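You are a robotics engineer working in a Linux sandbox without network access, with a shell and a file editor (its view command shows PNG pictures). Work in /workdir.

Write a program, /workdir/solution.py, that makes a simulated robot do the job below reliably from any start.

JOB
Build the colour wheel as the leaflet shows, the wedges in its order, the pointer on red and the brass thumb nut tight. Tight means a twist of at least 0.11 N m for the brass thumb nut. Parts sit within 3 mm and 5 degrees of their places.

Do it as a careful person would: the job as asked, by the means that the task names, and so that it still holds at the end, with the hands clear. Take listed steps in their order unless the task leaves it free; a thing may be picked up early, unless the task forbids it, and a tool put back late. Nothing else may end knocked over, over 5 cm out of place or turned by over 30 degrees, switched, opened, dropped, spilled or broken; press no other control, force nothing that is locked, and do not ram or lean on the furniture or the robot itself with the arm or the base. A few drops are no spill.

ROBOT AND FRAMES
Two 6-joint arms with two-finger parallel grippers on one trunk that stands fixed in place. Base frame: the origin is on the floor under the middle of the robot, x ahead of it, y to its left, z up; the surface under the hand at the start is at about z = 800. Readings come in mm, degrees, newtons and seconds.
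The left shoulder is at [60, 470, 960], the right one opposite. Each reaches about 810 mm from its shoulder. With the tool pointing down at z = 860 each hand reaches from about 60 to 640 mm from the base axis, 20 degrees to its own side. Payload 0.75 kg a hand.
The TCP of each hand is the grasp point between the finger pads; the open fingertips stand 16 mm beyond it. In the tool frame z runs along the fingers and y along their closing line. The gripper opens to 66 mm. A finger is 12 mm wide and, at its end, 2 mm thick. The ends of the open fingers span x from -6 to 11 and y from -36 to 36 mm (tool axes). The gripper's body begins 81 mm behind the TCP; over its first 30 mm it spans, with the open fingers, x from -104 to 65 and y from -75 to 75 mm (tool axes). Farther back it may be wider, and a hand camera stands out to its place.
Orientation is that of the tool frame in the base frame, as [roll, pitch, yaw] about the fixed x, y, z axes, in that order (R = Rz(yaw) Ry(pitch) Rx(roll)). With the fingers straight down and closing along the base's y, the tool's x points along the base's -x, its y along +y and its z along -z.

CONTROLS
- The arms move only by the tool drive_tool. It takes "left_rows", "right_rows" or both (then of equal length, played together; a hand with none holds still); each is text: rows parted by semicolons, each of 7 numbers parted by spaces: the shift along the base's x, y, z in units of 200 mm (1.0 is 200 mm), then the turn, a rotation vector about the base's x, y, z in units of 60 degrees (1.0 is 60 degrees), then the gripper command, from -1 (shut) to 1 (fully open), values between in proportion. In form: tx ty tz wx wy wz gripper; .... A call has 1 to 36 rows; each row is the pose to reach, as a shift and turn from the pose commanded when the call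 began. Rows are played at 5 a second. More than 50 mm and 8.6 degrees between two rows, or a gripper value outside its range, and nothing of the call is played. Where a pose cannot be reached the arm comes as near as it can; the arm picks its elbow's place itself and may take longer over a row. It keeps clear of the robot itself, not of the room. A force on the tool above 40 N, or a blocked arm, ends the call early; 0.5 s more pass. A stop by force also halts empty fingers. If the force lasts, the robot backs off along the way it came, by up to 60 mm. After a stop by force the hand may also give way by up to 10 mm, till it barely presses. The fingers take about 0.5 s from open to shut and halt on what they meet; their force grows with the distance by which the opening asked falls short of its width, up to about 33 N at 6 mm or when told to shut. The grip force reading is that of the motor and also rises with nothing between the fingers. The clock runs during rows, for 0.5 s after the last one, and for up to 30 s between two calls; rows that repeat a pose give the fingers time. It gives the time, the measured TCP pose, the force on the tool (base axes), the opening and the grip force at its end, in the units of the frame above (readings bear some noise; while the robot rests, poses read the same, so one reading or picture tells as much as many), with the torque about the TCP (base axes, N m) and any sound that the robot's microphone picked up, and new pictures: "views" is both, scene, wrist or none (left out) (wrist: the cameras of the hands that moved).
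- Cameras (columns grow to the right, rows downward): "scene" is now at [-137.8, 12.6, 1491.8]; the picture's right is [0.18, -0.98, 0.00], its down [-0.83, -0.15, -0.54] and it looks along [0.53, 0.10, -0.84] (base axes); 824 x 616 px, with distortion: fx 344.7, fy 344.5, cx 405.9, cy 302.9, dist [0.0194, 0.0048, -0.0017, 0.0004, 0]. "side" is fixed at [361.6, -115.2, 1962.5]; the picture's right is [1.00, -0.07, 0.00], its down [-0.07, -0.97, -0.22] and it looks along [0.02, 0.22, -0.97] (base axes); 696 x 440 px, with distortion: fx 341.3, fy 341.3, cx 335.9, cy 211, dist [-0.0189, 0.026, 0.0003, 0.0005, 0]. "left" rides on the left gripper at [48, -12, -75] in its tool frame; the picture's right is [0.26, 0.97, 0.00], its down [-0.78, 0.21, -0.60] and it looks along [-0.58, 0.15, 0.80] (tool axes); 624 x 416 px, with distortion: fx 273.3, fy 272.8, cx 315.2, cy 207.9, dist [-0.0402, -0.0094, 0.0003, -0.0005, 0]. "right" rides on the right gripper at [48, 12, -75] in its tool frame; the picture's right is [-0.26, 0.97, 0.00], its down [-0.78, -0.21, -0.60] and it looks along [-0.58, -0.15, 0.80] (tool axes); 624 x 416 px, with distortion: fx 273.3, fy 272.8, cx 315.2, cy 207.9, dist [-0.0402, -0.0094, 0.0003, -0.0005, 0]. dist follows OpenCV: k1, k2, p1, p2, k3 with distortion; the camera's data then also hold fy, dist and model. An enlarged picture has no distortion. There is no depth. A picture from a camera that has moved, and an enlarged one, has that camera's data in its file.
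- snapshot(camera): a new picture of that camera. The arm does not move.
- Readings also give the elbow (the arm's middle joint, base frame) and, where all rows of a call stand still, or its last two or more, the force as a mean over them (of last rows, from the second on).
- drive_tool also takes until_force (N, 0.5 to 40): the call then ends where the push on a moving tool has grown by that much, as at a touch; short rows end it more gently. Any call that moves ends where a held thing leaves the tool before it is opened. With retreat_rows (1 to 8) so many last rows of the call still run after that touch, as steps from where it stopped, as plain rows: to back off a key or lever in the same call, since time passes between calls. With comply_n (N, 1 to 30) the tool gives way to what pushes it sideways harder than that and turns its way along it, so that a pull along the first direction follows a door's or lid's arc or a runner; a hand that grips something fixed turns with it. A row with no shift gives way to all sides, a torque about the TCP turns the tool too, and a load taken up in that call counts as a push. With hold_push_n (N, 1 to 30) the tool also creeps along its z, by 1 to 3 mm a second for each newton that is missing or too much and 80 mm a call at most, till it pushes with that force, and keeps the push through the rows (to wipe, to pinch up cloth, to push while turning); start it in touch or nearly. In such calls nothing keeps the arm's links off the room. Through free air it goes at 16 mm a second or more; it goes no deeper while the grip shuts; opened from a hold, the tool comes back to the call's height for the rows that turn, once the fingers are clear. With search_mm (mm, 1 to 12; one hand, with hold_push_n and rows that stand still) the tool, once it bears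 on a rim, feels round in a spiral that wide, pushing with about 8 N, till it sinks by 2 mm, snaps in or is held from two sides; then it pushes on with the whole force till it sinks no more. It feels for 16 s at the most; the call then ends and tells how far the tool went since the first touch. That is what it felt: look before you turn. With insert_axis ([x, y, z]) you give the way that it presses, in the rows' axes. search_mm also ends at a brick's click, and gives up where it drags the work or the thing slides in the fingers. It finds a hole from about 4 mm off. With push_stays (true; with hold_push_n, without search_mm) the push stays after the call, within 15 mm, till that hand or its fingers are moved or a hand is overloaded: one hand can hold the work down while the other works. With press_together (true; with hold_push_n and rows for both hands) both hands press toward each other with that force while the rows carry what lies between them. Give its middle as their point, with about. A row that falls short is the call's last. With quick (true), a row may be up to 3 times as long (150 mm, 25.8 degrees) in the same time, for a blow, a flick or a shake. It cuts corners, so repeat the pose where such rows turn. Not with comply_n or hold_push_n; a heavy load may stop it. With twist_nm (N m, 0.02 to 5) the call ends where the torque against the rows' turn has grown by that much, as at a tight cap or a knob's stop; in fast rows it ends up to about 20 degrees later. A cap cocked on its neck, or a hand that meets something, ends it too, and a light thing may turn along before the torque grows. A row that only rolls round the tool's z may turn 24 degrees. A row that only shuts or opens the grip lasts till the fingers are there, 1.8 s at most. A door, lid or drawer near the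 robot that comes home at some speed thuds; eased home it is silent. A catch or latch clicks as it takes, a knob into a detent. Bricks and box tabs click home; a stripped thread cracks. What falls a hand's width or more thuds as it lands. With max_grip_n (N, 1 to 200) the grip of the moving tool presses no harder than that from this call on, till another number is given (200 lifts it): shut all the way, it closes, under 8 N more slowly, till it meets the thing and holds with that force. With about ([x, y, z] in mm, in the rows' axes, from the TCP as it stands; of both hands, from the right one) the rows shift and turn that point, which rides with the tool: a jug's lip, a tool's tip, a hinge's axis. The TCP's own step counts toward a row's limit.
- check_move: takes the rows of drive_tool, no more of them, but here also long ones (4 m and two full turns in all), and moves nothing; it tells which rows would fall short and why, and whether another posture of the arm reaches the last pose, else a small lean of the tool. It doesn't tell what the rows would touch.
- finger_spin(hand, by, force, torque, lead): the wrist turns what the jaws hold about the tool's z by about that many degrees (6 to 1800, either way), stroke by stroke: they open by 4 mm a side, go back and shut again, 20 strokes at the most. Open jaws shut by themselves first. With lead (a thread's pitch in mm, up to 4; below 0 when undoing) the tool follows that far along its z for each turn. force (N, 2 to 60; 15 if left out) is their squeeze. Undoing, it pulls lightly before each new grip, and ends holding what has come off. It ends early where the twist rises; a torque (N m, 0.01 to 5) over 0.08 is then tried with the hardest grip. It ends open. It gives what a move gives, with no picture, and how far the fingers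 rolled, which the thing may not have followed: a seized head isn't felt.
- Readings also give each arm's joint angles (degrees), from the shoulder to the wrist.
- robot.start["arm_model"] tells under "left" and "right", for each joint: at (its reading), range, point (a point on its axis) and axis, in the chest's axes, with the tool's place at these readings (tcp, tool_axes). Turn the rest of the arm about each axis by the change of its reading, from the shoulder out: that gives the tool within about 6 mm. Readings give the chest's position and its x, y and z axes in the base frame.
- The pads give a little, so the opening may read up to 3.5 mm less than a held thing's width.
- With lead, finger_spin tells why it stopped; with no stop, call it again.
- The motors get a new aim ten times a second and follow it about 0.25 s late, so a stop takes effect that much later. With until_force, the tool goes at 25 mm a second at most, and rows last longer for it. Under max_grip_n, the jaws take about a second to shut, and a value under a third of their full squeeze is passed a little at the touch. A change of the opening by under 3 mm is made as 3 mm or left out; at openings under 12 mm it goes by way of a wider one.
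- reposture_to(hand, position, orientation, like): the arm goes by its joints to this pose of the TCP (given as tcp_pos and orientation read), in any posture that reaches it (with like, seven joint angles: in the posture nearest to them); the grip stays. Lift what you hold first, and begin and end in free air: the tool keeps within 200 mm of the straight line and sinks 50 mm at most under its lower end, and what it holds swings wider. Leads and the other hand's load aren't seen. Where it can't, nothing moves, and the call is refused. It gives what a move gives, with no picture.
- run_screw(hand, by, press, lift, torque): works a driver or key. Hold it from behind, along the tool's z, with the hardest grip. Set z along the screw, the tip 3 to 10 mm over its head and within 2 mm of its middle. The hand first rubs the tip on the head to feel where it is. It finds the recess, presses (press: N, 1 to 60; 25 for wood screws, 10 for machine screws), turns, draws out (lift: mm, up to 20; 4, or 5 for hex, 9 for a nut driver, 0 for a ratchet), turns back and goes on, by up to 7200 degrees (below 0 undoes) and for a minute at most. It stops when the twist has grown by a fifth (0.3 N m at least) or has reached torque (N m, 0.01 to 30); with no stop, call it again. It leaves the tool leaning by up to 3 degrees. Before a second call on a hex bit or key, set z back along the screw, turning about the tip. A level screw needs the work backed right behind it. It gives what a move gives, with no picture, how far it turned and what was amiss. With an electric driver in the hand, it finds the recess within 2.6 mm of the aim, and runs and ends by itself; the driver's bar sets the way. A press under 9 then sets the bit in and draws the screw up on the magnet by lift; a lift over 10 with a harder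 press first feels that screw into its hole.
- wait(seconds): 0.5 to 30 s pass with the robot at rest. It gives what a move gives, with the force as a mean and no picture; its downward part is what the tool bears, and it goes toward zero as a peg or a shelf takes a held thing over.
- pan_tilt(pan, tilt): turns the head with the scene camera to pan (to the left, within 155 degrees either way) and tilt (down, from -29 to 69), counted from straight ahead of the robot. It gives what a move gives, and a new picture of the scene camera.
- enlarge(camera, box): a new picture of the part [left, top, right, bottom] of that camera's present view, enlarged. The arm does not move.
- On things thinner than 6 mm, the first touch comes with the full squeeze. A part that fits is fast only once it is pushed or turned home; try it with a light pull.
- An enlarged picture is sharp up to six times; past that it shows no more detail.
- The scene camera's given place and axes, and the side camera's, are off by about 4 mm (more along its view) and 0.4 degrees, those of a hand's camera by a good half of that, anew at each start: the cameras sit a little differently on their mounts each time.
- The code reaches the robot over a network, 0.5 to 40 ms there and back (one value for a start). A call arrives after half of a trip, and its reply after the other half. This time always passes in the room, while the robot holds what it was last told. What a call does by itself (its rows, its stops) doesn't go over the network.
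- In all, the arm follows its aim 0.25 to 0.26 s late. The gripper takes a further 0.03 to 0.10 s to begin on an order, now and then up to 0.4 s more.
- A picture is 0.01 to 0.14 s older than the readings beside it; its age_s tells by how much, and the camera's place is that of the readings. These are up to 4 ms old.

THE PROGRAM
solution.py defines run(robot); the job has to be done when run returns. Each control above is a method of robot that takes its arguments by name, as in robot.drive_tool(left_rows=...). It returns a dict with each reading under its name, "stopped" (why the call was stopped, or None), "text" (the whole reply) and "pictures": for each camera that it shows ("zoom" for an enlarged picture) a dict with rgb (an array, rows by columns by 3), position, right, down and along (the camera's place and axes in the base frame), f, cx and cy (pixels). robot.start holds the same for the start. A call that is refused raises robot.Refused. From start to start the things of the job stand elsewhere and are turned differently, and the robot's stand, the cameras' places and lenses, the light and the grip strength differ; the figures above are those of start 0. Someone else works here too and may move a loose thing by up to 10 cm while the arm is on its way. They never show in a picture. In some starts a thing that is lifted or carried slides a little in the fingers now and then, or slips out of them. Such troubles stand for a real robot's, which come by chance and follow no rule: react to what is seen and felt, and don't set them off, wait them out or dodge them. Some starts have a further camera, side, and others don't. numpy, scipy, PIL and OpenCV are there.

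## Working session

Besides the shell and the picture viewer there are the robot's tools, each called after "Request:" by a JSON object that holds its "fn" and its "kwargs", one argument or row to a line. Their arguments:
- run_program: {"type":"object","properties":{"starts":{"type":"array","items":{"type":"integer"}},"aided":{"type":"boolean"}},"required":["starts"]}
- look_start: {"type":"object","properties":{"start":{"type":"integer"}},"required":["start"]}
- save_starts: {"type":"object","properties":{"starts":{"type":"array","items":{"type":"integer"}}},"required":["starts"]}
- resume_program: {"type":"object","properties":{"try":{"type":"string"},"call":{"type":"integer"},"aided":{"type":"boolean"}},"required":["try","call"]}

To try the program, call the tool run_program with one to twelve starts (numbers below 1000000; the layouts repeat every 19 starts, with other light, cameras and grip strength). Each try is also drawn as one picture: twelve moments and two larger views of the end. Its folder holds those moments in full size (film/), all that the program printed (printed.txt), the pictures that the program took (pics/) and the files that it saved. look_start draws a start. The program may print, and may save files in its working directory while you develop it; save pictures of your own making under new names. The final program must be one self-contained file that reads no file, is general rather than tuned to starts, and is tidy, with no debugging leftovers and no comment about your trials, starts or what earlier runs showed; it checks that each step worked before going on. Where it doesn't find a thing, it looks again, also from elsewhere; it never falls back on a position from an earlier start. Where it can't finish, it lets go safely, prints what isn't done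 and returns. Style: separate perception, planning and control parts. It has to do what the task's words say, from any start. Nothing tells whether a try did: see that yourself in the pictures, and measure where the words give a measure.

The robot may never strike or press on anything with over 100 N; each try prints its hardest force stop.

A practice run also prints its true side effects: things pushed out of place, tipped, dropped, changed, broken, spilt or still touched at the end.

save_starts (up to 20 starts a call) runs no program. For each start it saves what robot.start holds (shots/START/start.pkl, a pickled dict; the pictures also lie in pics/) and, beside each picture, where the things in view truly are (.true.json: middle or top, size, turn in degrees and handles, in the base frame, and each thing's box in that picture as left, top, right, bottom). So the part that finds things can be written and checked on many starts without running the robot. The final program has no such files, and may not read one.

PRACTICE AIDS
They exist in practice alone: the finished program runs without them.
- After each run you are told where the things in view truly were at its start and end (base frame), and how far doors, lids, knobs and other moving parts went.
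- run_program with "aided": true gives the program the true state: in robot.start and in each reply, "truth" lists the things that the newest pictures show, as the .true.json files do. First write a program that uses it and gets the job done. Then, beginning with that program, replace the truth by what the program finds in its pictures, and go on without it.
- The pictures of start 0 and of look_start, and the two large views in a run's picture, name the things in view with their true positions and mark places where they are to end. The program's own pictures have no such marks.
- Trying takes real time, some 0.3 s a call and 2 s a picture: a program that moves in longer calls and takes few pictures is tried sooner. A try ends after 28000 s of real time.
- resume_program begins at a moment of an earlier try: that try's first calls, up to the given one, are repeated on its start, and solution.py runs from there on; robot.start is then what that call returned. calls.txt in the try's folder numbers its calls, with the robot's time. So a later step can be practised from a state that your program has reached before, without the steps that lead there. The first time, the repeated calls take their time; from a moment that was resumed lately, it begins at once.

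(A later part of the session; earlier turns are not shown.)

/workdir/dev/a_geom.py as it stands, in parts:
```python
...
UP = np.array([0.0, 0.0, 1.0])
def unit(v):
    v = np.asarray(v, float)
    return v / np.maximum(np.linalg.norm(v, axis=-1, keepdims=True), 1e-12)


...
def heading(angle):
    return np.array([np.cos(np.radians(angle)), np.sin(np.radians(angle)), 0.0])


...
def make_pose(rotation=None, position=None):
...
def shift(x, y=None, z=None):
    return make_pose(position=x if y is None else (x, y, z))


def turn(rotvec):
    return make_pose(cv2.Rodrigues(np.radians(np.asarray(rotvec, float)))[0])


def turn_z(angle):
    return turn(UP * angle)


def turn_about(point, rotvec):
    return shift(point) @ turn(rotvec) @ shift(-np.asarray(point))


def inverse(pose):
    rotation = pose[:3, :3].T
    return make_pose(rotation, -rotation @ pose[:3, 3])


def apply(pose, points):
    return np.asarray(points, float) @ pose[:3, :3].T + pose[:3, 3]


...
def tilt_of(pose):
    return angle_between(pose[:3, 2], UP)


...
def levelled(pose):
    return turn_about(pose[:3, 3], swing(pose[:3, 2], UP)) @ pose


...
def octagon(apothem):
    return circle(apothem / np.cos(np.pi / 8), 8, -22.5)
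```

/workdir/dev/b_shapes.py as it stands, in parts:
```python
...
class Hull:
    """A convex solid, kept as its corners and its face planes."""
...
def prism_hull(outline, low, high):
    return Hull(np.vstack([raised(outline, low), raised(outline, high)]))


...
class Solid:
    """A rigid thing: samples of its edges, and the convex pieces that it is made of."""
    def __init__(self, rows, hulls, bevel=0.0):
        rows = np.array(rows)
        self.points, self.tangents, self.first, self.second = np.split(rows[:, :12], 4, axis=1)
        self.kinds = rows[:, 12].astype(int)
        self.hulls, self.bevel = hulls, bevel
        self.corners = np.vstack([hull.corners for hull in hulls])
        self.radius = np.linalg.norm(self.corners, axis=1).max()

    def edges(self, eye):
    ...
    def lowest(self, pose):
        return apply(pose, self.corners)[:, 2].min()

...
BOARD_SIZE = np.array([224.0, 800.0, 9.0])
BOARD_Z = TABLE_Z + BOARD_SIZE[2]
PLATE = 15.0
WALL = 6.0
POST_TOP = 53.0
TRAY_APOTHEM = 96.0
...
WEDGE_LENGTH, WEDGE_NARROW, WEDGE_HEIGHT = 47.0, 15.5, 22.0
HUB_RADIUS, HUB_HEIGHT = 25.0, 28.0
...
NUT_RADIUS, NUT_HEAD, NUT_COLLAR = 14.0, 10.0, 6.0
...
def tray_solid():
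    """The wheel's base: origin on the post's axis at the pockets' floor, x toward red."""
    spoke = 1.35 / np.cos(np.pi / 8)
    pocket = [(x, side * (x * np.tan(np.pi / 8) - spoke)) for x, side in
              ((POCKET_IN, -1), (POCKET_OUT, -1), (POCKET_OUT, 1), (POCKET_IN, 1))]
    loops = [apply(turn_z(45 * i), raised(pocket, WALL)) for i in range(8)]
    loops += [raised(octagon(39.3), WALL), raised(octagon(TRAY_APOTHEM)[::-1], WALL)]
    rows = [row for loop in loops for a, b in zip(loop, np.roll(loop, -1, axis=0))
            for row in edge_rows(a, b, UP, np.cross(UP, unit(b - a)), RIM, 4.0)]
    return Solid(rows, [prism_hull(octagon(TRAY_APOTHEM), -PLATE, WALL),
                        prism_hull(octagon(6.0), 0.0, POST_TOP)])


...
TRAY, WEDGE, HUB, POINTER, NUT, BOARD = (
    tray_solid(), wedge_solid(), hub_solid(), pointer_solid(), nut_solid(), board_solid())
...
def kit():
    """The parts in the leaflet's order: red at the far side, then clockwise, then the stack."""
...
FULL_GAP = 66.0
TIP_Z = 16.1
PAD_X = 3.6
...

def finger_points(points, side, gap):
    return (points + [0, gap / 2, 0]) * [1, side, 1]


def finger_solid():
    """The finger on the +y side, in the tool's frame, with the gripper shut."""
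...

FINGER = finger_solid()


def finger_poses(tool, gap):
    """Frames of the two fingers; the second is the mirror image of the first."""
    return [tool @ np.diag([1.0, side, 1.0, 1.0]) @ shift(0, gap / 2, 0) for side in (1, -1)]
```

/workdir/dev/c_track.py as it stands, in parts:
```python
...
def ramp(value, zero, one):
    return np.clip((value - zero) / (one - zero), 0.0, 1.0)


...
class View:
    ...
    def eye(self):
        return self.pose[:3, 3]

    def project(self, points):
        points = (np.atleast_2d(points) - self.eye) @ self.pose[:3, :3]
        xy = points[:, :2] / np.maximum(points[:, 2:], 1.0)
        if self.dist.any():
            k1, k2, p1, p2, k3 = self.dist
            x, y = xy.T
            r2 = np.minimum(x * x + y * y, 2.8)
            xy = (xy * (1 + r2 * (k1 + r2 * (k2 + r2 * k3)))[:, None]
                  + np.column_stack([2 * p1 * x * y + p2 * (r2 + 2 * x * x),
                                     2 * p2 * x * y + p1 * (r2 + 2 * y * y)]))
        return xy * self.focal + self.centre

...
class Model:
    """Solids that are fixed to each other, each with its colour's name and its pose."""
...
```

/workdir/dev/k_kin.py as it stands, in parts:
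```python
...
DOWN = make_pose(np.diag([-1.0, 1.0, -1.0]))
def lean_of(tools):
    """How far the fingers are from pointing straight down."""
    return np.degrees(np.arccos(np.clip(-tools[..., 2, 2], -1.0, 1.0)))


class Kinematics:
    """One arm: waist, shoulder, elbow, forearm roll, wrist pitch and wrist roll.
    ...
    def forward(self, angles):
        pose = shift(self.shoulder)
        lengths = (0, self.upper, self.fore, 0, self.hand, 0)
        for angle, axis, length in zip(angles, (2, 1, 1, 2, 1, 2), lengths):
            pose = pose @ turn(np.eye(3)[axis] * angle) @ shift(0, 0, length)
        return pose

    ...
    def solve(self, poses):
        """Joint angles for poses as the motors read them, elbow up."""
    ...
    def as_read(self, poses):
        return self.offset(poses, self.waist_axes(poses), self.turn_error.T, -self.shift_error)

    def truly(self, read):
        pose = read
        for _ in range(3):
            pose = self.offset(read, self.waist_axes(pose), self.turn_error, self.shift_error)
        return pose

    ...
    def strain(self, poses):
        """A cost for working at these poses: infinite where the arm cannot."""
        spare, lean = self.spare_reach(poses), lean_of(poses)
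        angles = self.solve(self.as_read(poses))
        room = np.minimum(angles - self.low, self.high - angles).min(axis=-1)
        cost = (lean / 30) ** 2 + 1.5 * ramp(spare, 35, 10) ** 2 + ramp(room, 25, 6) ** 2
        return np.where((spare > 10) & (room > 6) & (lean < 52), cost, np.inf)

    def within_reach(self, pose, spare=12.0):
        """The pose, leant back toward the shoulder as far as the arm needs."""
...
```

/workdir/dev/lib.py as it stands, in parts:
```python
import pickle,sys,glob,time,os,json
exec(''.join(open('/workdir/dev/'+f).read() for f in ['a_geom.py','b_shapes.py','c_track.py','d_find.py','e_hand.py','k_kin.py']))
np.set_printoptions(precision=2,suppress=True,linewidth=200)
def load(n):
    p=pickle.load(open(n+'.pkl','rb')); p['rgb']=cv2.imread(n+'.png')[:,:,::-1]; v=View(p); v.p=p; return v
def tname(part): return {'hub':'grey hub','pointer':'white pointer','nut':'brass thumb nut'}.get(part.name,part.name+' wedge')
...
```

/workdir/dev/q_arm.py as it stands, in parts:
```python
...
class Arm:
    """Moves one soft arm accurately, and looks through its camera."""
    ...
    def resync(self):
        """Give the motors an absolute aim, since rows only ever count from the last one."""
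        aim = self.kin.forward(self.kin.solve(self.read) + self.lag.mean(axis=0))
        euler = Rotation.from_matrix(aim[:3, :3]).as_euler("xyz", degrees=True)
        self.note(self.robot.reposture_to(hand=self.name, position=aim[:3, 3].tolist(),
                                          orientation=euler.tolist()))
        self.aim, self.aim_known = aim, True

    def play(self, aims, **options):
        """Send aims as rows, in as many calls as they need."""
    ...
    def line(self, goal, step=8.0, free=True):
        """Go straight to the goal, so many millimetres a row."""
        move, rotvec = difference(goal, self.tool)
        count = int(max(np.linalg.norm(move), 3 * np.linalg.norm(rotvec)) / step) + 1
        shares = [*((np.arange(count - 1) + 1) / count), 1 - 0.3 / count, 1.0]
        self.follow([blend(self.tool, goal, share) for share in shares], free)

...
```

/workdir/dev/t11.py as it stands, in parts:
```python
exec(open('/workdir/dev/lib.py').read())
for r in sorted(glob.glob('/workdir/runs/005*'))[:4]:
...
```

```bash
cd /workdir/dev; cat > x2.py <<'EOF'
import pickle
def run(robot):
    rng=np.random.default_rng(int(robot.start['left_tcp_pos'][0]*10)); D=[]; S=[]
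    A={h:Arm(robot,h) for h in ('right','left')}
    for h,sg in (('right',-1),('left',1)):
        a=A[h]; a.resync(); a.line(shift(260,sg*520,1090)@DOWN,40)
    for h,sg in (('right',-1),('left',1)):
        a=A[h]; K=a.kin
        for k in range(7):
            r=rng.uniform(300,660); p=K.shoulder*[1,1,0]+r*heading(-sg*rng.uniform(0,40))+[0,0,930]
            G=K.within_reach(shift(p)@turn(rng.normal(size=3)*[8,8,0])@turn_z(rng.uniform(-50,50))@DOWN,25); a.line(G,35)
            q=K.solve(a.aim); s=rng.choice([-1,1],6)
            for sgn in (1,-1):
                amp=np.array([1.2,4,2.5,2,2,2])*s*sgn; qs=[q+amp*u for u in (.3,.55,.75,.9,1,1)]; a.play([K.forward(x) for x in qs]); q=qs[-1]
                D.append((h,K.solve(a.read),s*sgn,q-K.solve(a.read)))
                if k==6:
                    for i in range(12):
                        q=q+s*sgn*np.array([.03,.03,.05,.07,.07,.07]); a.play([K.forward(q)]); S.append((h,s*sgn,q,K.solve(a.read)))
        a.line(shift(260,sg*520,1090)@DOWN,40)
    pickle.dump((D,S),open('lag.pkl','wb'))
EOF
cat a_geom.py b_shapes.py c_track.py k_kin.py q_arm.py x2.py > ../solution.py
```

```text
(no output)
```

Request:
{"fn": "run_program", "kwargs": {
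  "starts": [6,7,4]
}}

```text
start 6: the program ran to its end; ended at 141 s after 96 calls; force stops 0; side effects: none; picture: runs/008_start6/film.png
truly, at the start (base frame, mm): colour wheel base middle [366.0, 20.0, 843.0], turned -90.0 degrees; red wedge middle [334.0, -206.0, 820.0], turned -90.0 degrees; orange wedge middle [283.0, 168.0, 820.0], turned -100.0 degrees; yellow wedge middle [354.0, 302.0, 820.0], turned -8.0 degrees; green wedge middle [289.0, -130.0, 820.0], turned 166.0 degrees; teal wedge middle [418.0, 175.0, 820.0], turned 0.0 degrees; blue wedge middle [302.0, -307.0, 820.0], turned -5.0 degrees; purple wedge middle [274.0, 308.0, 820.0], turned -18.0 degrees; pink wedge middle [416.0, -128.0, 820.0], turned 170.0 degrees; grey hub middle [439.0, 411.0, 823.0], turned -25.0 degrees; white pointer middle [446.0, -237.0, 814.0], turned 28.0 degrees; brass thumb nut middle [327.0, 405.0, 817.0], turned 81.0 degrees; colour wheel work board middle [366.0, 20.0, 804.0], turned -90.0 degrees
truly, at the end (base frame, mm): colour wheel base middle [366.0, 20.0, 843.0], turned -90.0 degrees; red wedge middle [334.0, -206.0, 820.0], turned -90.0 degrees; orange wedge middle [283.0, 168.0, 820.0], turned -100.0 degrees; yellow wedge middle [354.0, 302.0, 820.0], turned -8.0 degrees; green wedge middle [289.0, -130.0, 820.0], turned 166.0 degrees; teal wedge middle [418.0, 175.0, 820.0], turned 0.0 degrees; blue wedge middle [302.0, -307.0, 820.0], turned -5.0 degrees; purple wedge middle [274.0, 308.0, 820.0], turned -18.0 degrees; pink wedge middle [416.0, -128.0, 820.0], turned 170.0 degrees; grey hub middle [439.0, 411.0, 823.0], turned -25.0 degrees; white pointer middle [446.0, -237.0, 814.0], turned 28.0 degrees; brass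 thumb nut middle [327.0, 405.0, 817.0], turned 81.0 degrees

start 7: the program ran to its end; ended at 133 s after 96 calls; force stops 0; side effects: none; picture: runs/008_start7/film.png
truly, at the start (base frame, mm): colour wheel base middle [316.0, -80.0, 843.0], turned -90.0 degrees; red wedge middle [247.0, -321.0, 820.0], turned -16.0 degrees; orange wedge middle [266.0, 86.0, 820.0], turned -65.0 degrees; yellow wedge middle [445.0, 178.0, 821.0], turned -104.0 degrees; green wedge middle [271.0, -230.0, 820.0], turned 170.0 degrees; teal wedge middle [436.0, 76.0, 821.0], turned 166.0 degrees; blue wedge middle [277.0, -497.0, 817.0], turned -128.0 degrees; purple wedge middle [248.0, 172.0, 820.0], turned 2.0 degrees; pink wedge middle [366.0, -228.0, 820.0], turned 170.0 degrees; grey hub middle [411.0, 329.0, 821.0], turned 121.0 degrees; white pointer middle [357.0, -382.0, 814.0], turned -111.0 degrees; brass thumb nut middle [294.0, 335.0, 808.0], turned 112.0 degrees; colour wheel work board middle [316.0, -80.0, 804.0], turned -90.0 degrees
truly, at the end (base frame, mm): colour wheel base middle [316.0, -80.0, 843.0], turned -90.0 degrees; red wedge middle [247.0, -321.0, 820.0], turned -16.0 degrees; orange wedge middle [266.0, 86.0, 820.0], turned -65.0 degrees; yellow wedge middle [445.0, 178.0, 821.0], turned -104.0 degrees; green wedge middle [271.0, -230.0, 820.0], turned 170.0 degrees; teal wedge middle [436.0, 76.0, 821.0], turned 166.0 degrees; blue wedge middle [277.0, -497.0, 817.0], turned -128.0 degrees; purple wedge middle [248.0, 172.0, 820.0], turned 2.0 degrees; pink wedge middle [366.0, -228.0, 820.0], turned 170.0 degrees; grey hub middle [411.0, 329.0, 821.0], turned 121.0 degrees; white pointer middle [357.0, -382.0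, 814.0], turned -111.0 degrees; brass thumb nut middle [294.0, 335.0, 808.0], turned 112.0 degrees

start 4: the program ran to its end; ended at 127 s after 96 calls; force stops 0; side effects: none; picture: runs/008_start4/film.png
truly, at the start (base frame, mm): colour wheel base middle [516.0, -30.0, 843.0], turned -90.0 degrees; red wedge middle [540.0, -448.0, 816.0], turned 34.0 degrees; orange wedge middle [437.0, 134.0, 820.0], turned -78.0 degrees; yellow wedge middle [639.0, 118.0, 821.0], turned 87.0 degrees; green wedge middle [471.0, -180.0, 820.0], turned 170.0 degrees; teal wedge middle [539.0, 129.0, 820.0], turned 0.0 degrees; blue wedge middle [421.0, -358.0, 820.0], turned 37.0 degrees; purple wedge middle [471.0, 230.0, 820.0], turned -10.0 degrees; pink wedge middle [566.0, -178.0, 820.0], turned 170.0 degrees; grey hub middle [625.0, 358.0, 823.0], turned 41.0 degrees; white pointer middle [629.0, -339.0, 814.0], turned 164.0 degrees; brass thumb nut middle [641.0, 266.0, 812.0], turned -64.0 degrees; colour wheel work board middle [516.0, -30.0, 804.0], turned -90.0 degrees
truly, at the end (base frame, mm): colour wheel base middle [516.0, -30.0, 843.0], turned -90.0 degrees; red wedge middle [540.0, -448.0, 816.0], turned 34.0 degrees; orange wedge middle [437.0, 134.0, 820.0], turned -78.0 degrees; yellow wedge middle [639.0, 118.0, 821.0], turned 87.0 degrees; green wedge middle [471.0, -180.0, 820.0], turned 170.0 degrees; teal wedge middle [539.0, 129.0, 820.0], turned 0.0 degrees; blue wedge middle [421.0, -358.0, 820.0], turned 37.0 degrees; purple wedge middle [471.0, 230.0, 820.0], turned -10.0 degrees; pink wedge middle [566.0, -178.0, 820.0], turned 170.0 degrees; grey hub middle [625.0, 358.0, 823.0], turned 41.0 degrees; white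 pointer middle [629.0, -339.0, 814.0], turned 164.0 degrees; brass thumb nut middle [641.0, 266.0, 812.0], turned -64.0 degrees
```

```bash
cd /workdir/dev; cat > t12.py <<'EOF'
import pickle,glob,numpy as np
np.set_printoptions(precision=2,suppress=True,linewidth=220)
allD=[]
for r in sorted(glob.glob('/workdir/runs/008*')):
    D,S=pickle.load(open(r+'/lag.pkl','rb')); allD+=[(r[-1]+d[0][0],)+d[1:] for d in D]
    if r[-1]=='6':
      for k in range(0,24,12):
        s=S[k:k+12]; print(s[0][0],s[0][1]); q=np.array([x[3] for x in s]); a=np.array([x[2] for x in s]); print(((a-q)*s[0][1]).T)
names=[d[0] for d in allD]; q=np.radians([d[1] for d in allD]); s=np.array([d[2] for d in allD]); L=np.array([d[3] for d in allD])
u=np.sin(q[:,1]); f=np.sin(q[:,1]+q[:,2]); t=np.sin(q[:,1]+q[:,2]+q[:,4]); one=1+0*u; tr=np.sin(q[:,3])
for j,X in enumerate([[one],[one,u,f,t],[one,f,t],[one,tr],[one,t],[one]]):
    X=np.array(X).T
    for sg in (-1,1):
        m=s[:,j]==sg; c=np.linalg.lstsq(X[m],L[m,j],rcond=None)[0]; e=L[m,j]-X[m]@c
        print(j,sg,c,'rms %.3f'%e.std(),'per arm',np.array([e[np.array(names)[m]==n].mean() for n in sorted(set(names))]))
EOF
python3 t12.py
```

```text
right [ 1  1  1 -1  1 -1]
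[[ 0.17  0.2   0.22  0.18  0.23  0.15  0.16  0.19  0.2   0.13  0.11  0.12]
 [-0.05 -0.05 -0.16 -0.26 -0.22 -0.23 -0.23 -0.24 -0.26 -0.2  -0.24 -0.17]
 [-0.19 -0.28 -0.17 -0.44 -0.47 -0.79 -0.73 -0.7  -0.62 -0.74 -0.58 -0.63]
 [-0.07  0.03  0.01  0.05  0.1   0.11  0.07  0.16  0.12  0.16  0.25  0.19]
 [ 0.26  0.27  0.18  0.28  0.39  0.65  0.6   0.63  0.58  0.17  0.11  0.31]
 [ 0.23  0.2   0.12  0.16  0.    0.05 -0.01  0.06 -0.01  0.04  0.17  0.17]]
right [-1 -1 -1  1 -1  1]
[[ 0.28  0.28  0.17  0.19  0.18  0.18  0.14  0.19  0.21  0.06  0.1   0.12]
 [ 2.94  2.95  2.79  2.81  2.47  2.5   2.41  2.49  2.5   2.49  2.5   2.52]
 [ 0.08  0.07  0.24  0.07  0.16  0.19  0.45  0.34  0.37  0.52  0.57  0.57]
 [ 0.24  0.33  0.05  0.15  0.16  0.24  0.32  0.41  0.48  0.14  0.21  0.29]
 [ 0.6   0.61  0.27  0.45  0.02  0.12 -0.    0.06  0.16  0.07  0.14  0.22]
 [-0.02 -0.12 -0.06 -0.11  0.01  0.11  0.18  0.12  0.2   0.18  0.13 -0.  ]]
0 -1 [-0.13] rms 0.090 per arm [-0.    0.03 -0.   -0.   -0.02 -0.  ]
0 1 [0.14] rms 0.102 per arm [ 0.01  0.08  0.03 -0.07  0.03 -0.08]
1 -1 [-1.04 -1.68 -0.52 -0.21] rms 0.195 per arm [-0.1   0.06 -0.1   0.02  0.02  0.1 ]
1 1 [ 1.88 -0.27 -2.05  0.21] rms 0.235 per arm [ 0.11 -0.16 -0.11  0.1   0.02  0.04]
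2 -1 [-1.63  0.96 -0.92] rms 0.393 per arm [-0.14  0.14  0.07 -0.08  0.02 -0.01]
2 1 [-0.36  0.49 -0.01] rms 0.307 per arm [ 0.01  0.23  0.12 -0.09 -0.05 -0.22]
3 -1 [-0.18  0.48] rms 0.134 per arm [-0.07 -0.03 -0.06  0.14 -0.05  0.07]
3 1 [0.16 0.34] rms 0.142 per arm [-0.06  0.   -0.04  0.13 -0.04  0.  ]
4 -1 [-0.25  0.12] rms 0.255 per arm [-0.07 -0.1   0.01  0.08 -0.04  0.12]
4 1 [0.14 0.04] rms 0.245 per arm [ 0.08 -0.06 -0.06 -0.02  0.12 -0.06]
5 -1 [-0.15] rms 0.154 per arm [ 0.11  0.01 -0.01 -0.07  0.03 -0.06]
5 1 [0.19] rms 0.149 per arm [-0.    0.01  0.1  -0.08  0.03 -0.05]
```

```bash
cd /workdir/dev; cat >> t12.py <<'EOF'
print()
rho=(305.8*u+300*f)/500
for j,X in ((1,[one,rho]),(2,[one,f]),(2,[one])):
    X=np.array(X).T
    for sg in (-1,1):
        m=s[:,j]==sg; c=np.linalg.lstsq(X[m],L[m,j],rcond=None)[0]; e=L[m,j]-X[m]@c
        print(j,sg,c,'rms %.3f'%e.std())
o=np.argsort(rho); print(np.c_[rho,np.degrees(q[:,2]),s[:,1],L[:,1],s[:,2],L[:,2],s[:,4],L[:,4]][o][::3].T)
EOF
python3 t12.py | tail -16
```

```text
5 1 [0.19] rms 0.149 per arm [-0.    0.01  0.1  -0.08  0.03 -0.05]

1 -1 [-0.15 -2.53] rms 0.198
1 1 [ 0.52 -0.82] rms 0.238
2 -1 [-0.93  0.2 ] rms 0.422
2 1 [-0.36  0.49] rms 0.307
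2 -1 [-0.73] rms 0.422
2 1 [0.11] rms 0.307
[[  0.57   0.63   0.66   0.69   0.74   0.78   0.83   0.85   0.86   0.88   0.89   0.91   0.93   0.95   0.97   0.99   1.     1.01   1.06   1.09   1.1    1.11   1.11   1.12   1.13   1.13   1.13   1.14]
 [114.64 106.64 104.11 100.58  96.68  92.21  81.48  80.88  84.27  73.17  74.91  71.88  74.72  68.45  63.92  61.24  63.7   60.13  42.64  37.24  39.27  33.74  33.85  33.53  35.22  32.09  35.66  31.1 ]
 [ -1.    -1.    -1.     1.    -1.     1.    -1.     1.     1.    -1.     1.    -1.     1.    -1.    -1.    -1.     1.     1.    -1.    -1.     1.     1.     1.     1.    -1.    -1.     1.     1.  ]
 [ -1.63  -2.04  -2.08  -0.02  -1.9   -0.27  -2.19  -0.25  -0.19  -2.43  -0.16  -2.29  -0.13  -2.97  -2.71  -2.56  -0.06  -0.57  -2.75  -2.73  -0.28  -0.4   -0.74  -0.38  -2.62  -3.7   -0.36  -0.32]
 [  1.     1.     1.    -1.     1.    -1.    -1.     1.     1.    -1.     1.     1.     1.     1.     1.     1.     1.    -1.    -1.    -1.     1.    -1.    -1.    -1.    -1.     1.     1.    -1.  ]
 [  0.05   0.53   0.34  -0.92  -0.01  -0.72  -0.78  -0.05   0.23  -0.76  -0.     0.01  -0.12   0.62   0.3   -0.    -0.15  -0.48  -0.09  -0.68  -0.21  -0.72  -0.14  -0.98  -1.53   0.69  -0.07  -0.88]
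 [ -1.    -1.    -1.     1.    -1.    -1.    -1.    -1.    -1.     1.    -1.    -1.     1.     1.    -1.    -1.     1.    -1.     1.    -1.     1.    -1.     1.     1.     1.    -1.    -1.    -1.  ]
 [ -0.29  -0.48  -0.38   0.09  -0.03  -0.29  -0.28   0.01  -0.44   0.16  -0.11  -0.34   0.33  -0.22  -0.48   0.05   0.18  -0.25  -0.32  -0.27   0.25  -0.3   -0.16   0.24   0.63  -0.93   0.07   0.39]]
```

```bash
cd /workdir/dev; python3 - <<'EOF'
import re
s=open('c_track.py').read()
s=s.replace('''    def project(self, points):
        points = (np.atleast_2d''','''    def seen_from(self, frame):
        """The same picture, with all places counted in another frame."""
        view, back = copy.copy(self), inverse(frame)
        view.pose = back @ self.pose
        view.covers = [(solid, back @ pose) for solid, pose in self.covers]
        return view

    def box(self, points):
        """A box in the picture, of the picture's own shape, that holds these points."""
        size = np.array([self.width, self.height])
        pixels = np.clip(self.project(points), 0, size)
        half = size * np.clip((np.ptp(pixels, axis=0) / size).max(), 1 / 6, 1.0) / 2
        middle = np.clip((pixels.min(axis=0) + pixels.max(axis=0)) / 2, half, size - half)
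        return [int(round(v)) for v in (*(middle - half), *(middle + half))]

    def project(self, points):
        points = (np.atleast_2d''')
open('c_track.py','w').write(s)
s=open('b_shapes.py').read()
s=s.replace('''        self.radius = np.linalg.norm(self.corners, axis=1).max()
''','''        self.probes = np.vstack([self.points, self.corners])
        self.radius = np.linalg.norm(self.corners, axis=1).max()
''')
s=s.replace('''    return Solid(rows, [prism_hull(octagon(TRAY_APOTHEM), -PLATE, WALL),
                        prism_hull(octagon(6.0), 0.0, POST_TOP)])''','''    return Solid(rows, [prism_hull(octagon(TRAY_APOTHEM), -PLATE, WALL),
                        prism_hull(octagon(6.0), 0.0, POST_SHOULDER),
                        prism_hull(octagon(4.0), POST_SHOULDER, POST_TOP)])''')
s=s.replace("POST_TOP = 53.0","POST_SHOULDER, POST_TOP = 38.0, 53.0")
s=s.replace('''def finger_points(points, side, gap):
    return (points + [0, gap / 2, 0]) * [1, side, 1]


''','')
s=s.replace('''FINGER = finger_solid()
''','''FINGER = finger_solid()
BODY = Hull(list(itertools.product((-104, 65), (-75, 75), (-81, -140))))
''')
open('b_shapes.py','w').write(s)
EOF
cat > p_plan.py <<'EOF'
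# =============================================================================
# Planning: grasps, places and routes
# =============================================================================

class Scene:
    """Where things are believed to be."""

    def __init__(self):
        self.parts = kit()
        self.tray = self.board = None

    def pose_of(self, part):
        return part.pose if part.on_tray is None else self.tray @ part.on_tray

    def obstacles(self, but=None):
        return [(TRAY, self.tray)] + [(part.solid, self.pose_of(part)) for part in self.parts
                                      if part is not but and self.pose_of(part) is not None]

    def wheel(self, covers=()):
        """The tray with all that has been put on it."""
        return Model([(None, TRAY, np.eye(4))] + [(part.name, part.solid, part.on_tray)
                     for part in self.parts if part.on_tray is not None], covers)


def clearance(tool, gap, obstacles):
    """About how far the gripper stays from the obstacles."""
    fingers, least = finger_poses(tool, gap), np.inf
    corners = np.vstack([apply(finger, FINGER.corners) for finger in fingers])
    for solid, pose in obstacles:
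        distance = np.linalg.norm(pose[:2, 3] - tool[:2, 3]) - solid.radius
        if distance < 220:
            least = min(least, BODY.distance(apply(inverse(tool) @ pose, solid.corners)).min() - 4)
        if distance < 90:
            least = min(least, solid.distance(apply(inverse(pose), corners)).min(),
                        *(FINGER.distance(apply(inverse(finger) @ pose, solid.probes)).min()
                          for finger in fingers))
    return min(least, apply(tool, BODY.corners)[:, 2].min() - BOARD_Z - 10)


def lowest_finger(tool, gap):
    return min(FINGER.lowest(finger) for finger in finger_poses(tool, gap))


class Grasp:
    """A way to hold a part: the tool's pose in the part's frame."""

    def __init__(self, tool, width, cost=0.0):
        self.tool, self.width, self.cost = tool, width, cost


def grip_lines(solid):
    """Where a part can be pinched: middle, direction, width, deepest fingertip and cost."""
    if solid is WEDGE:
        return [((0, 0, 4.5), heading(a), WEDGE_LENGTH, -1.5, 0.0) for a in (0, 180)] + [
            ((0, 0, 0), side * UP, WEDGE_HEIGHT, -np.inf, 2.0) for side in (1, -1)]
    if solid is POINTER:
        return [((-23.5, 0, 1.5), heading(a), 18.0, -3.5, 0.0) for a in (90, -90)] + [
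            ((0, 0, 1.5), heading(a + b), 30.0, -3.5, 0.5 + abs(b) / 50)
            for a in (90, -90) for b in (0, 25, -25)]
    if solid is HUB:
        return [((0, 0, 4), heading(90), 2 * HUB_RADIUS, -3.0, 0.0)]
    return [((0, 0, -1.5), heading(90), 2 * NUT_RADIUS, -7.5, 0.0)]


def grasps_of(solid):
    """Each grip line, with the tool leant around it in steps."""
    grasps = []
    for middle, closing, width, deepest, cost in grip_lines(solid):
        along = -UP if abs(closing[2]) < 0.5 else heading(0)
        upright_tool = make_pose(np.column_stack([np.cross(closing, along), closing, along]), middle)
        for lean in np.arange(-180.0, 180.0, 5.0):
            pad_x = 0.0 if solid is NUT and abs(lean) < 20 else PAD_X
            tool = upright_tool @ turn([0, lean, 0]) @ shift(-pad_x, 0, 6.0 - TIP_Z)
            tool[2, 3] += max(deepest - lowest_finger(tool, width), 0.0)
            grasps.append(Grasp(tool, width, cost))
    return grasps


GRASPS = {solid: grasps_of(solid) for solid in (WEDGE, HUB, POINTER, NUT)}
RIGHTS_ITSELF = {WEDGE: 45.0, HUB: 35.0, POINTER: 35.0, NUT: 60.0}
YAWS = np.array([turn_z(yaw) for yaw in range(0, 360, 15)])
ENTRY_PLAY = 4.0
REGRASP_COST = 2.0


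def wedge_entry(tilt, outward=0.0, raised_by=0.0):
    """A wedge relative to its seat, with its wide end tilted up about the narrow one."""
    edge = np.array([-WEDGE_LENGTH / 2, 0, -WEDGE_HEIGHT / 2])
    return shift(outward, 0, raised_by) @ turn_about(edge, [0, -tilt, 0])


def entries(part):
    """Poses, relative to its seat, in which a part can be put in, and their costs."""
    if part.solid is WEDGE:
        tilts, costs = (8, 4, 13, 18), (0.0, 0.8, 0.8, 3.0)
        return np.array([wedge_entry(tilt, ENTRY_PLAY) for tilt in tilts]), np.array(costs)
    poses = YAWS if part.round else np.eye(4)[None]
    return poses, np.zeros(len(poses))


class Step:
    """One carry: which arm takes the part how, and where it puts it."""

    def __init__(self, cost=np.inf, **fields):
        self.cost = cost
        self.arm = self.grasp = self.take = self.gap = self.entry = self.spot = None
        self.__dict__.update(fields)

    def then(self, cost, **fields):
        return Step(**{**self.__dict__, **fields, "cost": self.cost + cost})


def cheapest(steps):
    return min(steps, key=lambda step: step.cost, default=Step())


def by_cost(costs, count):
    """Indices of the lowest finite costs, in rising order."""
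    order = np.argsort(costs, axis=None)[:count]
    return [np.unravel_index(i, costs.shape) for i in order if np.isfinite(costs.flat[i])]


class Planner:
    """Chooses how to get one part from where it is to its seat."""

    def __init__(self, scene, arms, part):
        self.scene, self.arms, self.part = scene, arms, part
        self.obstacles = scene.obstacles(but=part)
        self._seatings = {}

    def picking(self, arm, grasp, pose):
        """The best way for that arm to get that grasp on the part at that pose."""
        skews = np.array([0, 7, -7, 14, -14])
        pad = [0, 0, TIP_Z - 6]
        spins = YAWS if self.part.round else np.eye(4)[None]
        tools = pose @ spins[:, None] @ grasp.tool @ np.array([turn_about(pad, [s, 0, 0]) for s in skews])
        if lean_of(tools).min() > 52:
            return Step()
        costs = arm.kin.strain(tools) + (skews / 7) ** 2 + grasp.cost
        floor, best = self.part.solid.lowest(pose) + 1.2, Step()
        for index in by_cost(costs, 30):
            for play, penalty in ((18, 0.0), (12, 0.4), (7, 1.5)):
                if costs[index] + penalty >= best.cost:
                    break
                gap = min(grasp.width + play, FULL_GAP)
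                lift = max(floor - lowest_finger(tools[index], gap), 0.0)
                take = shift(lift * UP) @ tools[index]
                room = clearance(take, gap, self.obstacles)
                if lift < 5 and room > -2:
                    cost = costs[index] + penalty + (lift / 2.5) ** 2 + 4 * ramp(room, 4, -2) ** 2
                    best = cheapest([best, Step(cost, arm=arm, grasp=grasp, take=take, gap=gap)])
        return best

    def seating(self, arm, grasp):
        """The best way to put the part on its seat with that grasp."""
        if (arm, grasp) not in self._seatings:
            poses, costs = entries(self.part)
            tools = self.scene.tray @ self.part.seat @ poses @ grasp.tool
            costs = costs + arm.kin.strain(tools)
            if self.part.solid is NUT:
                costs = costs + (lean_of(tools) / 5) ** 2
            clear = (Step(costs[index], entry=poses[index]) for index in by_cost(costs, 12)
                     if clearance(tools[index], grasp.width + 8, self.obstacles) > 0.5)
            self._seatings[arm, grasp] = next(clear, Step())
        return self._seatings[arm, grasp]

    def spots(self):
        """Level poses on the free stretches of the board, by place and by yaw."""
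        solid, spots = self.part.solid, []
        size = 25.0 if solid is POINTER else solid.radius
        for x, y in itertools.product(np.arange(-80, 81, 20), np.arange(-360, 361, 20)):
            place = apply(self.scene.board, [x, y, BOARD_SIZE[2] / 2 - solid.lowest(np.eye(4))])
            if all(other.distance(apply(inverse(pose), [[*place[:2], pose[2, 3]]]))[0] > 0.7 * size + 6
                   for other, pose in self.obstacles):
                spots.append(shift(place) @ YAWS)
        return np.array(spots)

    def onward(self, spots):
        """For each spot, the cost of taking the part from there to its seat, and by what grasp."""
        costs, ways = np.full(spots.shape[:2], np.inf), np.empty(spots.shape[:2], object)
        for arm, grasp in itertools.product(self.arms, GRASPS[self.part.solid]):
            if lean_of(grasp.tool) < 46 and np.isfinite(self.seating(arm, grasp).cost):
                cost = arm.kin.strain(spots @ grasp.tool) + grasp.cost + self.seating(arm, grasp).cost
                if self.part.round:
                    cost[:] = cost.min(axis=1, keepdims=True)
                ways[cost < costs] = Step(arm=arm, grasp=grasp)
                costs = np.minimum(costs, cost)
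        return costs, ways

    def releases(self, grasp):
        """Attitudes in which to let go of the part on the board, and their costs."""
        lean, limit = lean_of(grasp.tool), RIGHTS_ITSELF[self.part.solid]
        for tilt in (0, 15, 30, 45, 60, 90, 120):
            if 0 <= lean - tilt < 50:
                attitude = turn(tilt * unit(np.cross(grasp.tool[:3, 2], -UP)))
                rise = self.part.solid.lowest(np.eye(4)) - self.part.solid.lowest(attitude)
                yield shift(rise * UP) @ attitude, (tilt / 25) ** 2 + 8.0 * (tilt > limit)

    def by_the_board(self, holds, ceiling):
        """The best way to set the part down, to be taken again by a better grasp."""
        spots = self.spots()
        if not len(spots):
            return Step()
        onward, ways = self.onward(spots)
        onward = np.minimum(onward, 30.0) + REGRASP_COST
        options = []
        for hold in sorted(holds, key=lambda hold: hold.cost)[:40]:
            for release, cost in self.releases(hold.grasp):
                if hold.cost + cost + onward.min() < ceiling:
                    costs = cost + onward + hold.arm.kin.strain(spots @ (release @ hold.grasp.tool))
                    options += [(hold.then(costs[index], spot=spots[index] @ release), index)
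                                for index in by_cost(costs, 60)]
        best = Step(ceiling)
        for step, index in sorted(options, key=lambda option: option[0].cost)[:400]:
            if step.cost >= best.cost:
                break
            if self.has_room(step.spot, step.grasp):
                way = ways[index]
                crowded = way and not self.part.round and not self.has_room(spots[index], way.grasp)
                best = cheapest([best, step.then(6.0 if crowded else 0.0)])
        return best if best.arm else Step()

    def has_room(self, pose, grasp):
        points = apply(pose, self.part.solid.probes)
        return (all(solid.distance(apply(inverse(other), points)).min() > 8
                    for solid, other in self.obstacles)
                and clearance(pose @ grasp.tool, grasp.width + 16, self.obstacles) > 5)

    def finish(self, holds):
        """Straight to the seat if that is easy, else by way of the board."""
        direct = cheapest(hold.then(self.seating(hold.arm, hold.grasp).cost,
                                    entry=self.seating(hold.arm, hold.grasp).entry) for hold in holds)
        if direct.cost < REGRASP_COST + 1.0:
            return direct
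        return cheapest([direct, self.by_the_board(holds, direct.cost)])

    def from_rest(self, arms):
        holds = [self.picking(arm, grasp, self.part.pose)
                 for arm in arms for grasp in GRASPS[self.part.solid]]
        return self.finish([hold for hold in holds if hold.arm])

    def from_hand(self, arm, grasp):
        return self.finish([Step(0.0, arm=arm, grasp=grasp)])


def route(kin, start, goal, load, obstacles):
    """Poses from start to goal that carry the load's points low, but over all in the way."""
    first, last = kin.solve(kin.as_read(np.array([start, goal])))
    count = int(max(np.linalg.norm(goal[:3, 3] - start[:3, 3]) / 8, np.abs(last - first).max() / 3)) + 2
    path = [make_pose(kin.truly(kin.forward(first + share * (last - first)))[:3, :3],
                      start[:3, 3] + share * (goal[:3, 3] - start[:3, 3]))
            for share in np.linspace(0, 1, count)]
    points = np.array([apply(pose, load) for pose in path])
    floor = np.full(points.shape[:2], BOARD_Z + 18.0)
    for solid, pose in obstacles:
        for hull in solid.hulls:
            corners = apply(pose, hull.corners)
            middle = corners[:, :2].mean(axis=0)
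            radius = np.linalg.norm(corners[:, :2] - middle, axis=1).max()
            over = np.linalg.norm(points[..., :2] - middle, axis=-1) < radius + 18
            floor[over] = np.maximum(floor[over], corners[:, 2].max() + 11)
    lifts = np.maximum((floor - points[..., 2]).max(axis=1), 0.0)
    steps = np.arange(count)
    lifts = (lifts[None] - 6.0 * np.abs(steps[:, None] - steps[None])).max(axis=1)
    lifted = [kin.within_reach(shift(lift * UP) @ pose, 8.0) for lift, pose in zip(lifts, path)]
    return lifted + [goal]
EOF
python3 - <<'EOF'
s=open('/workdir/dev/lib.py').read()
s=s.replace("'k_kin.py']","'k_kin.py','p_plan.py']")
open('/workdir/dev/lib.py','w').write(s)
EOF
cat > t13.py <<'EOF'
exec(open('/workdir/dev/lib.py').read())
class A:
    def __init__(s,n,st): s.name=n; s.kin=Kinematics(st['arm_model'][n],np.array(st['chest position']))
def scene_of(i):
    st=pickle.load(open(f'/workdir/shots/{i}/start.pkl','rb')); TR={}
    for f in glob.glob(f'/workdir/shots/{i}/pics/*.true.json'): TR.update({t['name']:t for t in json.load(open(f))['things']})
    sc=Scene(); b=TR['colour wheel base']; sc.tray=shift(*b['centre'][:2],824)@turn_z(b['yaw']+90); sc.board=shift(0,0,-19.5)@sc.tray
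    for p in sc.parts:
        t=TR.get(tname(p))
        if t is None: print('missing',p.name); p.pose=shift(sc.tray[0,3],300*(1 if p.name in('nut','hub','orange','yellow','teal','purple') else -1),820); continue
        yaw=t['yaw']+(90 if p.name=='pointer' else 0); c=np.array(t['centre'],float); d=c-sc.tray[:3,3]
        out=heading(0) if d[0]>80 else heading(90*np.sign(d[1])); R=turn(t['tilt']*np.cross(UP,out))@turn_z(yaw)
        p.pose=shift(c)@R@shift(-np.array({'pointer':[16,0,0],'nut':[0,0,-3]}.get(p.name,[0,0,0])))
    return sc,[A(n,st) for n in ('left','right')]
if __name__=='__main__':
  for i in map(int,sys.argv[1:]):
    sc,arms=scene_of(i); out=[]; t0=time.time()
    for p in sc.parts:
        txt=p.name[:3]+':'
        for k in range(4):
            s=Planner(sc,arms,p).from_rest(arms)
            if s.arm is None: txt+='FAIL'; break
            txt+='%s%.0f'%(s.arm.name[0],lean_of(s.take))
            if s.spot is None: txt+='>%.0f(%.1f)'%(lean_of(p.seat@s.entry@s.grasp.tool),s.cost); break
            txt+='>%.0f*%s'%(lean_of(s.spot@s.grasp.tool),'t%.0f '%tilt_of(s.spot) if tilt_of(s.spot)>1 else '')
            p.pose=levelled(s.spot); p.pose[2,3]+=BOARD_Z-p.solid.lowest(p.pose)
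        p.on_tray=p.seat; out.append(txt)
    print(i,sc.tray[:2,3],*out,'%.0fs'%(time.time()-t0),flush=True)
EOF
python3 t13.py 0 1 2 3 4 5 6 7 8 > /tmp/a.txt & python3 t13.py 9 10 11 12 13 14 15 16 17 18 > /tmp/b.txt; wait; cat /tmp/a.txt /tmp/b.txt
```

```text
0 [407.  76.] red:r30>32(3.6) ora:l0>8(0.2) yel:l0>8(0.1) gre:l20>21(1.2) tea:l0>8(0.1) blu:r37>26(2.5) pur:l0>8(0.1) pin:r10>10*l10>13(0.4) hub:l0>0(0.0) poi:r25>25(2.7) nut:l16>20*t15 l0>0(0.0) 4s
1 [ 516. -130.] red:r15>17(1.2) ora:l10>10*r15>17(0.8) yel:l35>20*t15 r15>17(0.6) gre:r0>8(0.1) tea:l35>20*t15 r10>13(0.4) blu:r5>9(0.1) pur:l10>10*r15>17(0.7) pin:r5>14(2.7) hub:l10>10*r10>10(0.3) poi:r27>5(0.8) nut:l18>25*t30 r0>0(1.1) 5s
2 [416. -80.] red:r0>8(0.1) ora:l0>0*r5>9(0.2) yel:l10>5*r5>9(0.2) gre:r0>8(0.1) tea:l15>15*r5>9(0.2) blu:r0>8(0.1) pur:l25>26(1.8) pin:r1>8(0.2) hub:l25>25(1.6) poi:r9>0(0.1) nut:l0>0*r0>0(0.1) 5s
3 [402. -78.] red:r0>8(0.1) ora:l6>5*r25>26(1.9) yel:l0>0*r5>9(0.2) gre:r0>8(0.1) tea:l20>21(1.0) blu:r0>8(0.1) pur:l21>21(1.4) pin:r0>8(0.1) hub:l10>25(0.9) poi:r0>0(0.0) nut:l0>0*r0>0(0.1) 4s
4 [516. -30.] red:r41>32(5.7) ora:l0>0*r35>36(3.3) yel:l33>20*t15 r30>31(2.5) gre:r0>4(1.6) tea:l10>10*l30>31(2.3) blu:r20>21(1.1) pur:l30>31(2.5) pin:r35>35*l30>31(2.5) hub:l30>30(2.4) poi:r29>25*t15 r20>20(1.0) nut:l27>30(38.3) 5s
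5 [466.  70.] red:r0>0*l35>36(3.9) ora:l25>30(5.6) yel:l10>13(0.6) gre:r0>0*l20>21(1.1) tea:l5>9(0.2) blu:r30>31(2.9) pur:l0>8(0.1) pin:r25>10*t15 l20>21(1.1) hub:l5>5(0.1) poi:r28>5*l5>5(0.1) nut:l0>0(0.4) 6s
6 [366.  20.] red:r10>13(0.4) ora:l10>13(1.0) yel:l5>9(0.2) gre:r0>8(0.1) tea:l0>8(0.1) blu:r10>13(0.3) pur:l0>8(0.1) pin:r0>0*l20>21(1.1) hub:l0>0(0.0) poi:r5>5(0.1) nut:l0>0(0.0) 3s
7 [316. -80.] red:r0>8(0.1) ora:r10>13(0.5) yel:l2>0*r0>8(0.1) gre:r0>8(0.1) tea:l11>13(0.4) blu:r9>13(0.7) pur:l5>9(0.2) pin:r0>8(0.1) hub:l2>15(0.3) poi:r0>0(0.0) nut:l0>0*r0>0(0.0) 4s
8 [465.  60.] red:r40>42(6.7) ora:l25>30(6.4) yel:l15>17(0.8) gre:r0>0*l20>21(1.2) tea:l0>8(0.2) blu:r30>31(2.8) pur:l0>8(0.1) pin:r10>10*l20>21(1.2) hub:l4>5(0.1) poi:r0>0*l5>5(0.2) nut:l6>5(1.1) 5s
9 [466. -30.] red:r17>26(1.2) ora:l0>0*r25>26(1.6) yel:l0>0*r20>21(1.4) gre:r0>8(0.1) tea:l15>17(1.0) blu:r10>13(0.5) pur:l20>21(1.1) pin:r25>25*l20>21(1.3) hub:l14>20(1.1) poi:r10>10(0.2) nut:l20>20(17.5) 4s
10 [ 417. -135.] red:r0>8(0.1) ora:l0>0*r20>21(1.2) yel:r5>9(0.2) gre:r0>8(0.1) tea:r12>13(2.9) blu:r0>8(0.1) pur:l0>0*r0>8(0.1) pin:r0>8(0.1) hub:l2>5*r0>0(0.0) poi:r0>0(0.0) nut:l0>0*r0>0(0.0) 5s
11 [ 466. -130.] red:r0>8(0.1) ora:l5>5*r0>8(0.2) yel:l25>15*t15 r5>9(0.1) gre:r0>8(0.1) tea:l25>10*t15 r0>8(0.2) blu:r0>8(0.1) pur:l5>5*r5>9(0.2) pin:r2>9(0.3) hub:l5>5*r5>5(0.1) poi:r0>0(0.0) nut:l5>5*r0>0(0.1) 6s
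12 [466. -30.] red:r20>21(1.6) ora:r30>31(3.4) yel:l0>0*r20>21(1.4) gre:r0>8(0.1) tea:l15>17(1.0) blu:r10>13(0.5) pur:l20>21(1.1) pin:r19>25*l20>21(1.3) hub:l20>20(1.3) poi:r6>10(2.4) nut:l17>45*r5>5(2.5) 4s
13 [516. -30.] red:FAIL ora:l0>0*r35>36(3.3) yel:l0>0*r30>31(2.5) gre:r0>4(1.6) tea:l34>20*t15 l30>31(2.3) blu:r20>21(1.2) pur:l25>25(2.7) pin:r35>35*l30>31(2.5) hub:l30>30(2.4) poi:r20>20(1.0) nut:l19>45*t60 r25>10*t15 r15>15(10.7) 5s
14 [416. -30.] red:r14>13(0.6) ora:l0>0*r20>21(1.1) yel:l0>0*r15>17(0.8) gre:r13>8(0.3) tea:l10>13(0.4) blu:r5>9(0.2) pur:l5>9(0.3) pin:r5>14(2.4) hub:l5>15(0.4) poi:r0>0(0.0) nut:l0>0*r7>0(2.2) 4s
15 [466. -80.] red:r10>13(0.4) ora:l0>0*r10>13(0.6) yel:l0>0*r10>13(0.5) gre:r0>8(0.1) tea:l28>31(2.4) blu:r9>9(0.2) pur:l18>5*r10>13(0.6) pin:r0>13(2.2) hub:l27>35(2.4) poi:r18>5(0.4) nut:l5>5*r7>0(1.3) 5s
16 [466.  20.] red:r33>28(4.3) ora:l0>0*r40>41(4.9) yel:l20>24(3.2) gre:r5>6(1.7) tea:l5>9(0.2) blu:r20>21(1.6) pur:l5>9(0.2) pin:r5>5*l30>31(2.4) hub:l10>10(0.5) poi:r25>25(1.6) nut:l10>10(4.6) 3s
17 [316. -30.] red:r18>8(0.4) ora:r15>17(1.2) yel:l15>17(1.1) gre:r0>8(0.1) tea:l0>9(0.1) blu:r0>8(0.1) pur:l0>8(0.1) pin:r0>8(0.1) hub:l8>5(0.1) poi:r0>0(0.0) nut:l0>0(0.1) 2s
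18 [366.  70.] red:r22>26(1.5) ora:l0>8(0.1) yel:l5>8(0.1) gre:r10>13(0.6) tea:l0>8(0.1) blu:r20>21(1.1) pur:l0>8(0.1) pin:l12>13(2.7) hub:l0>0(0.0) poi:r20>20(1.8) nut:l0>0(0.0) 2s
```

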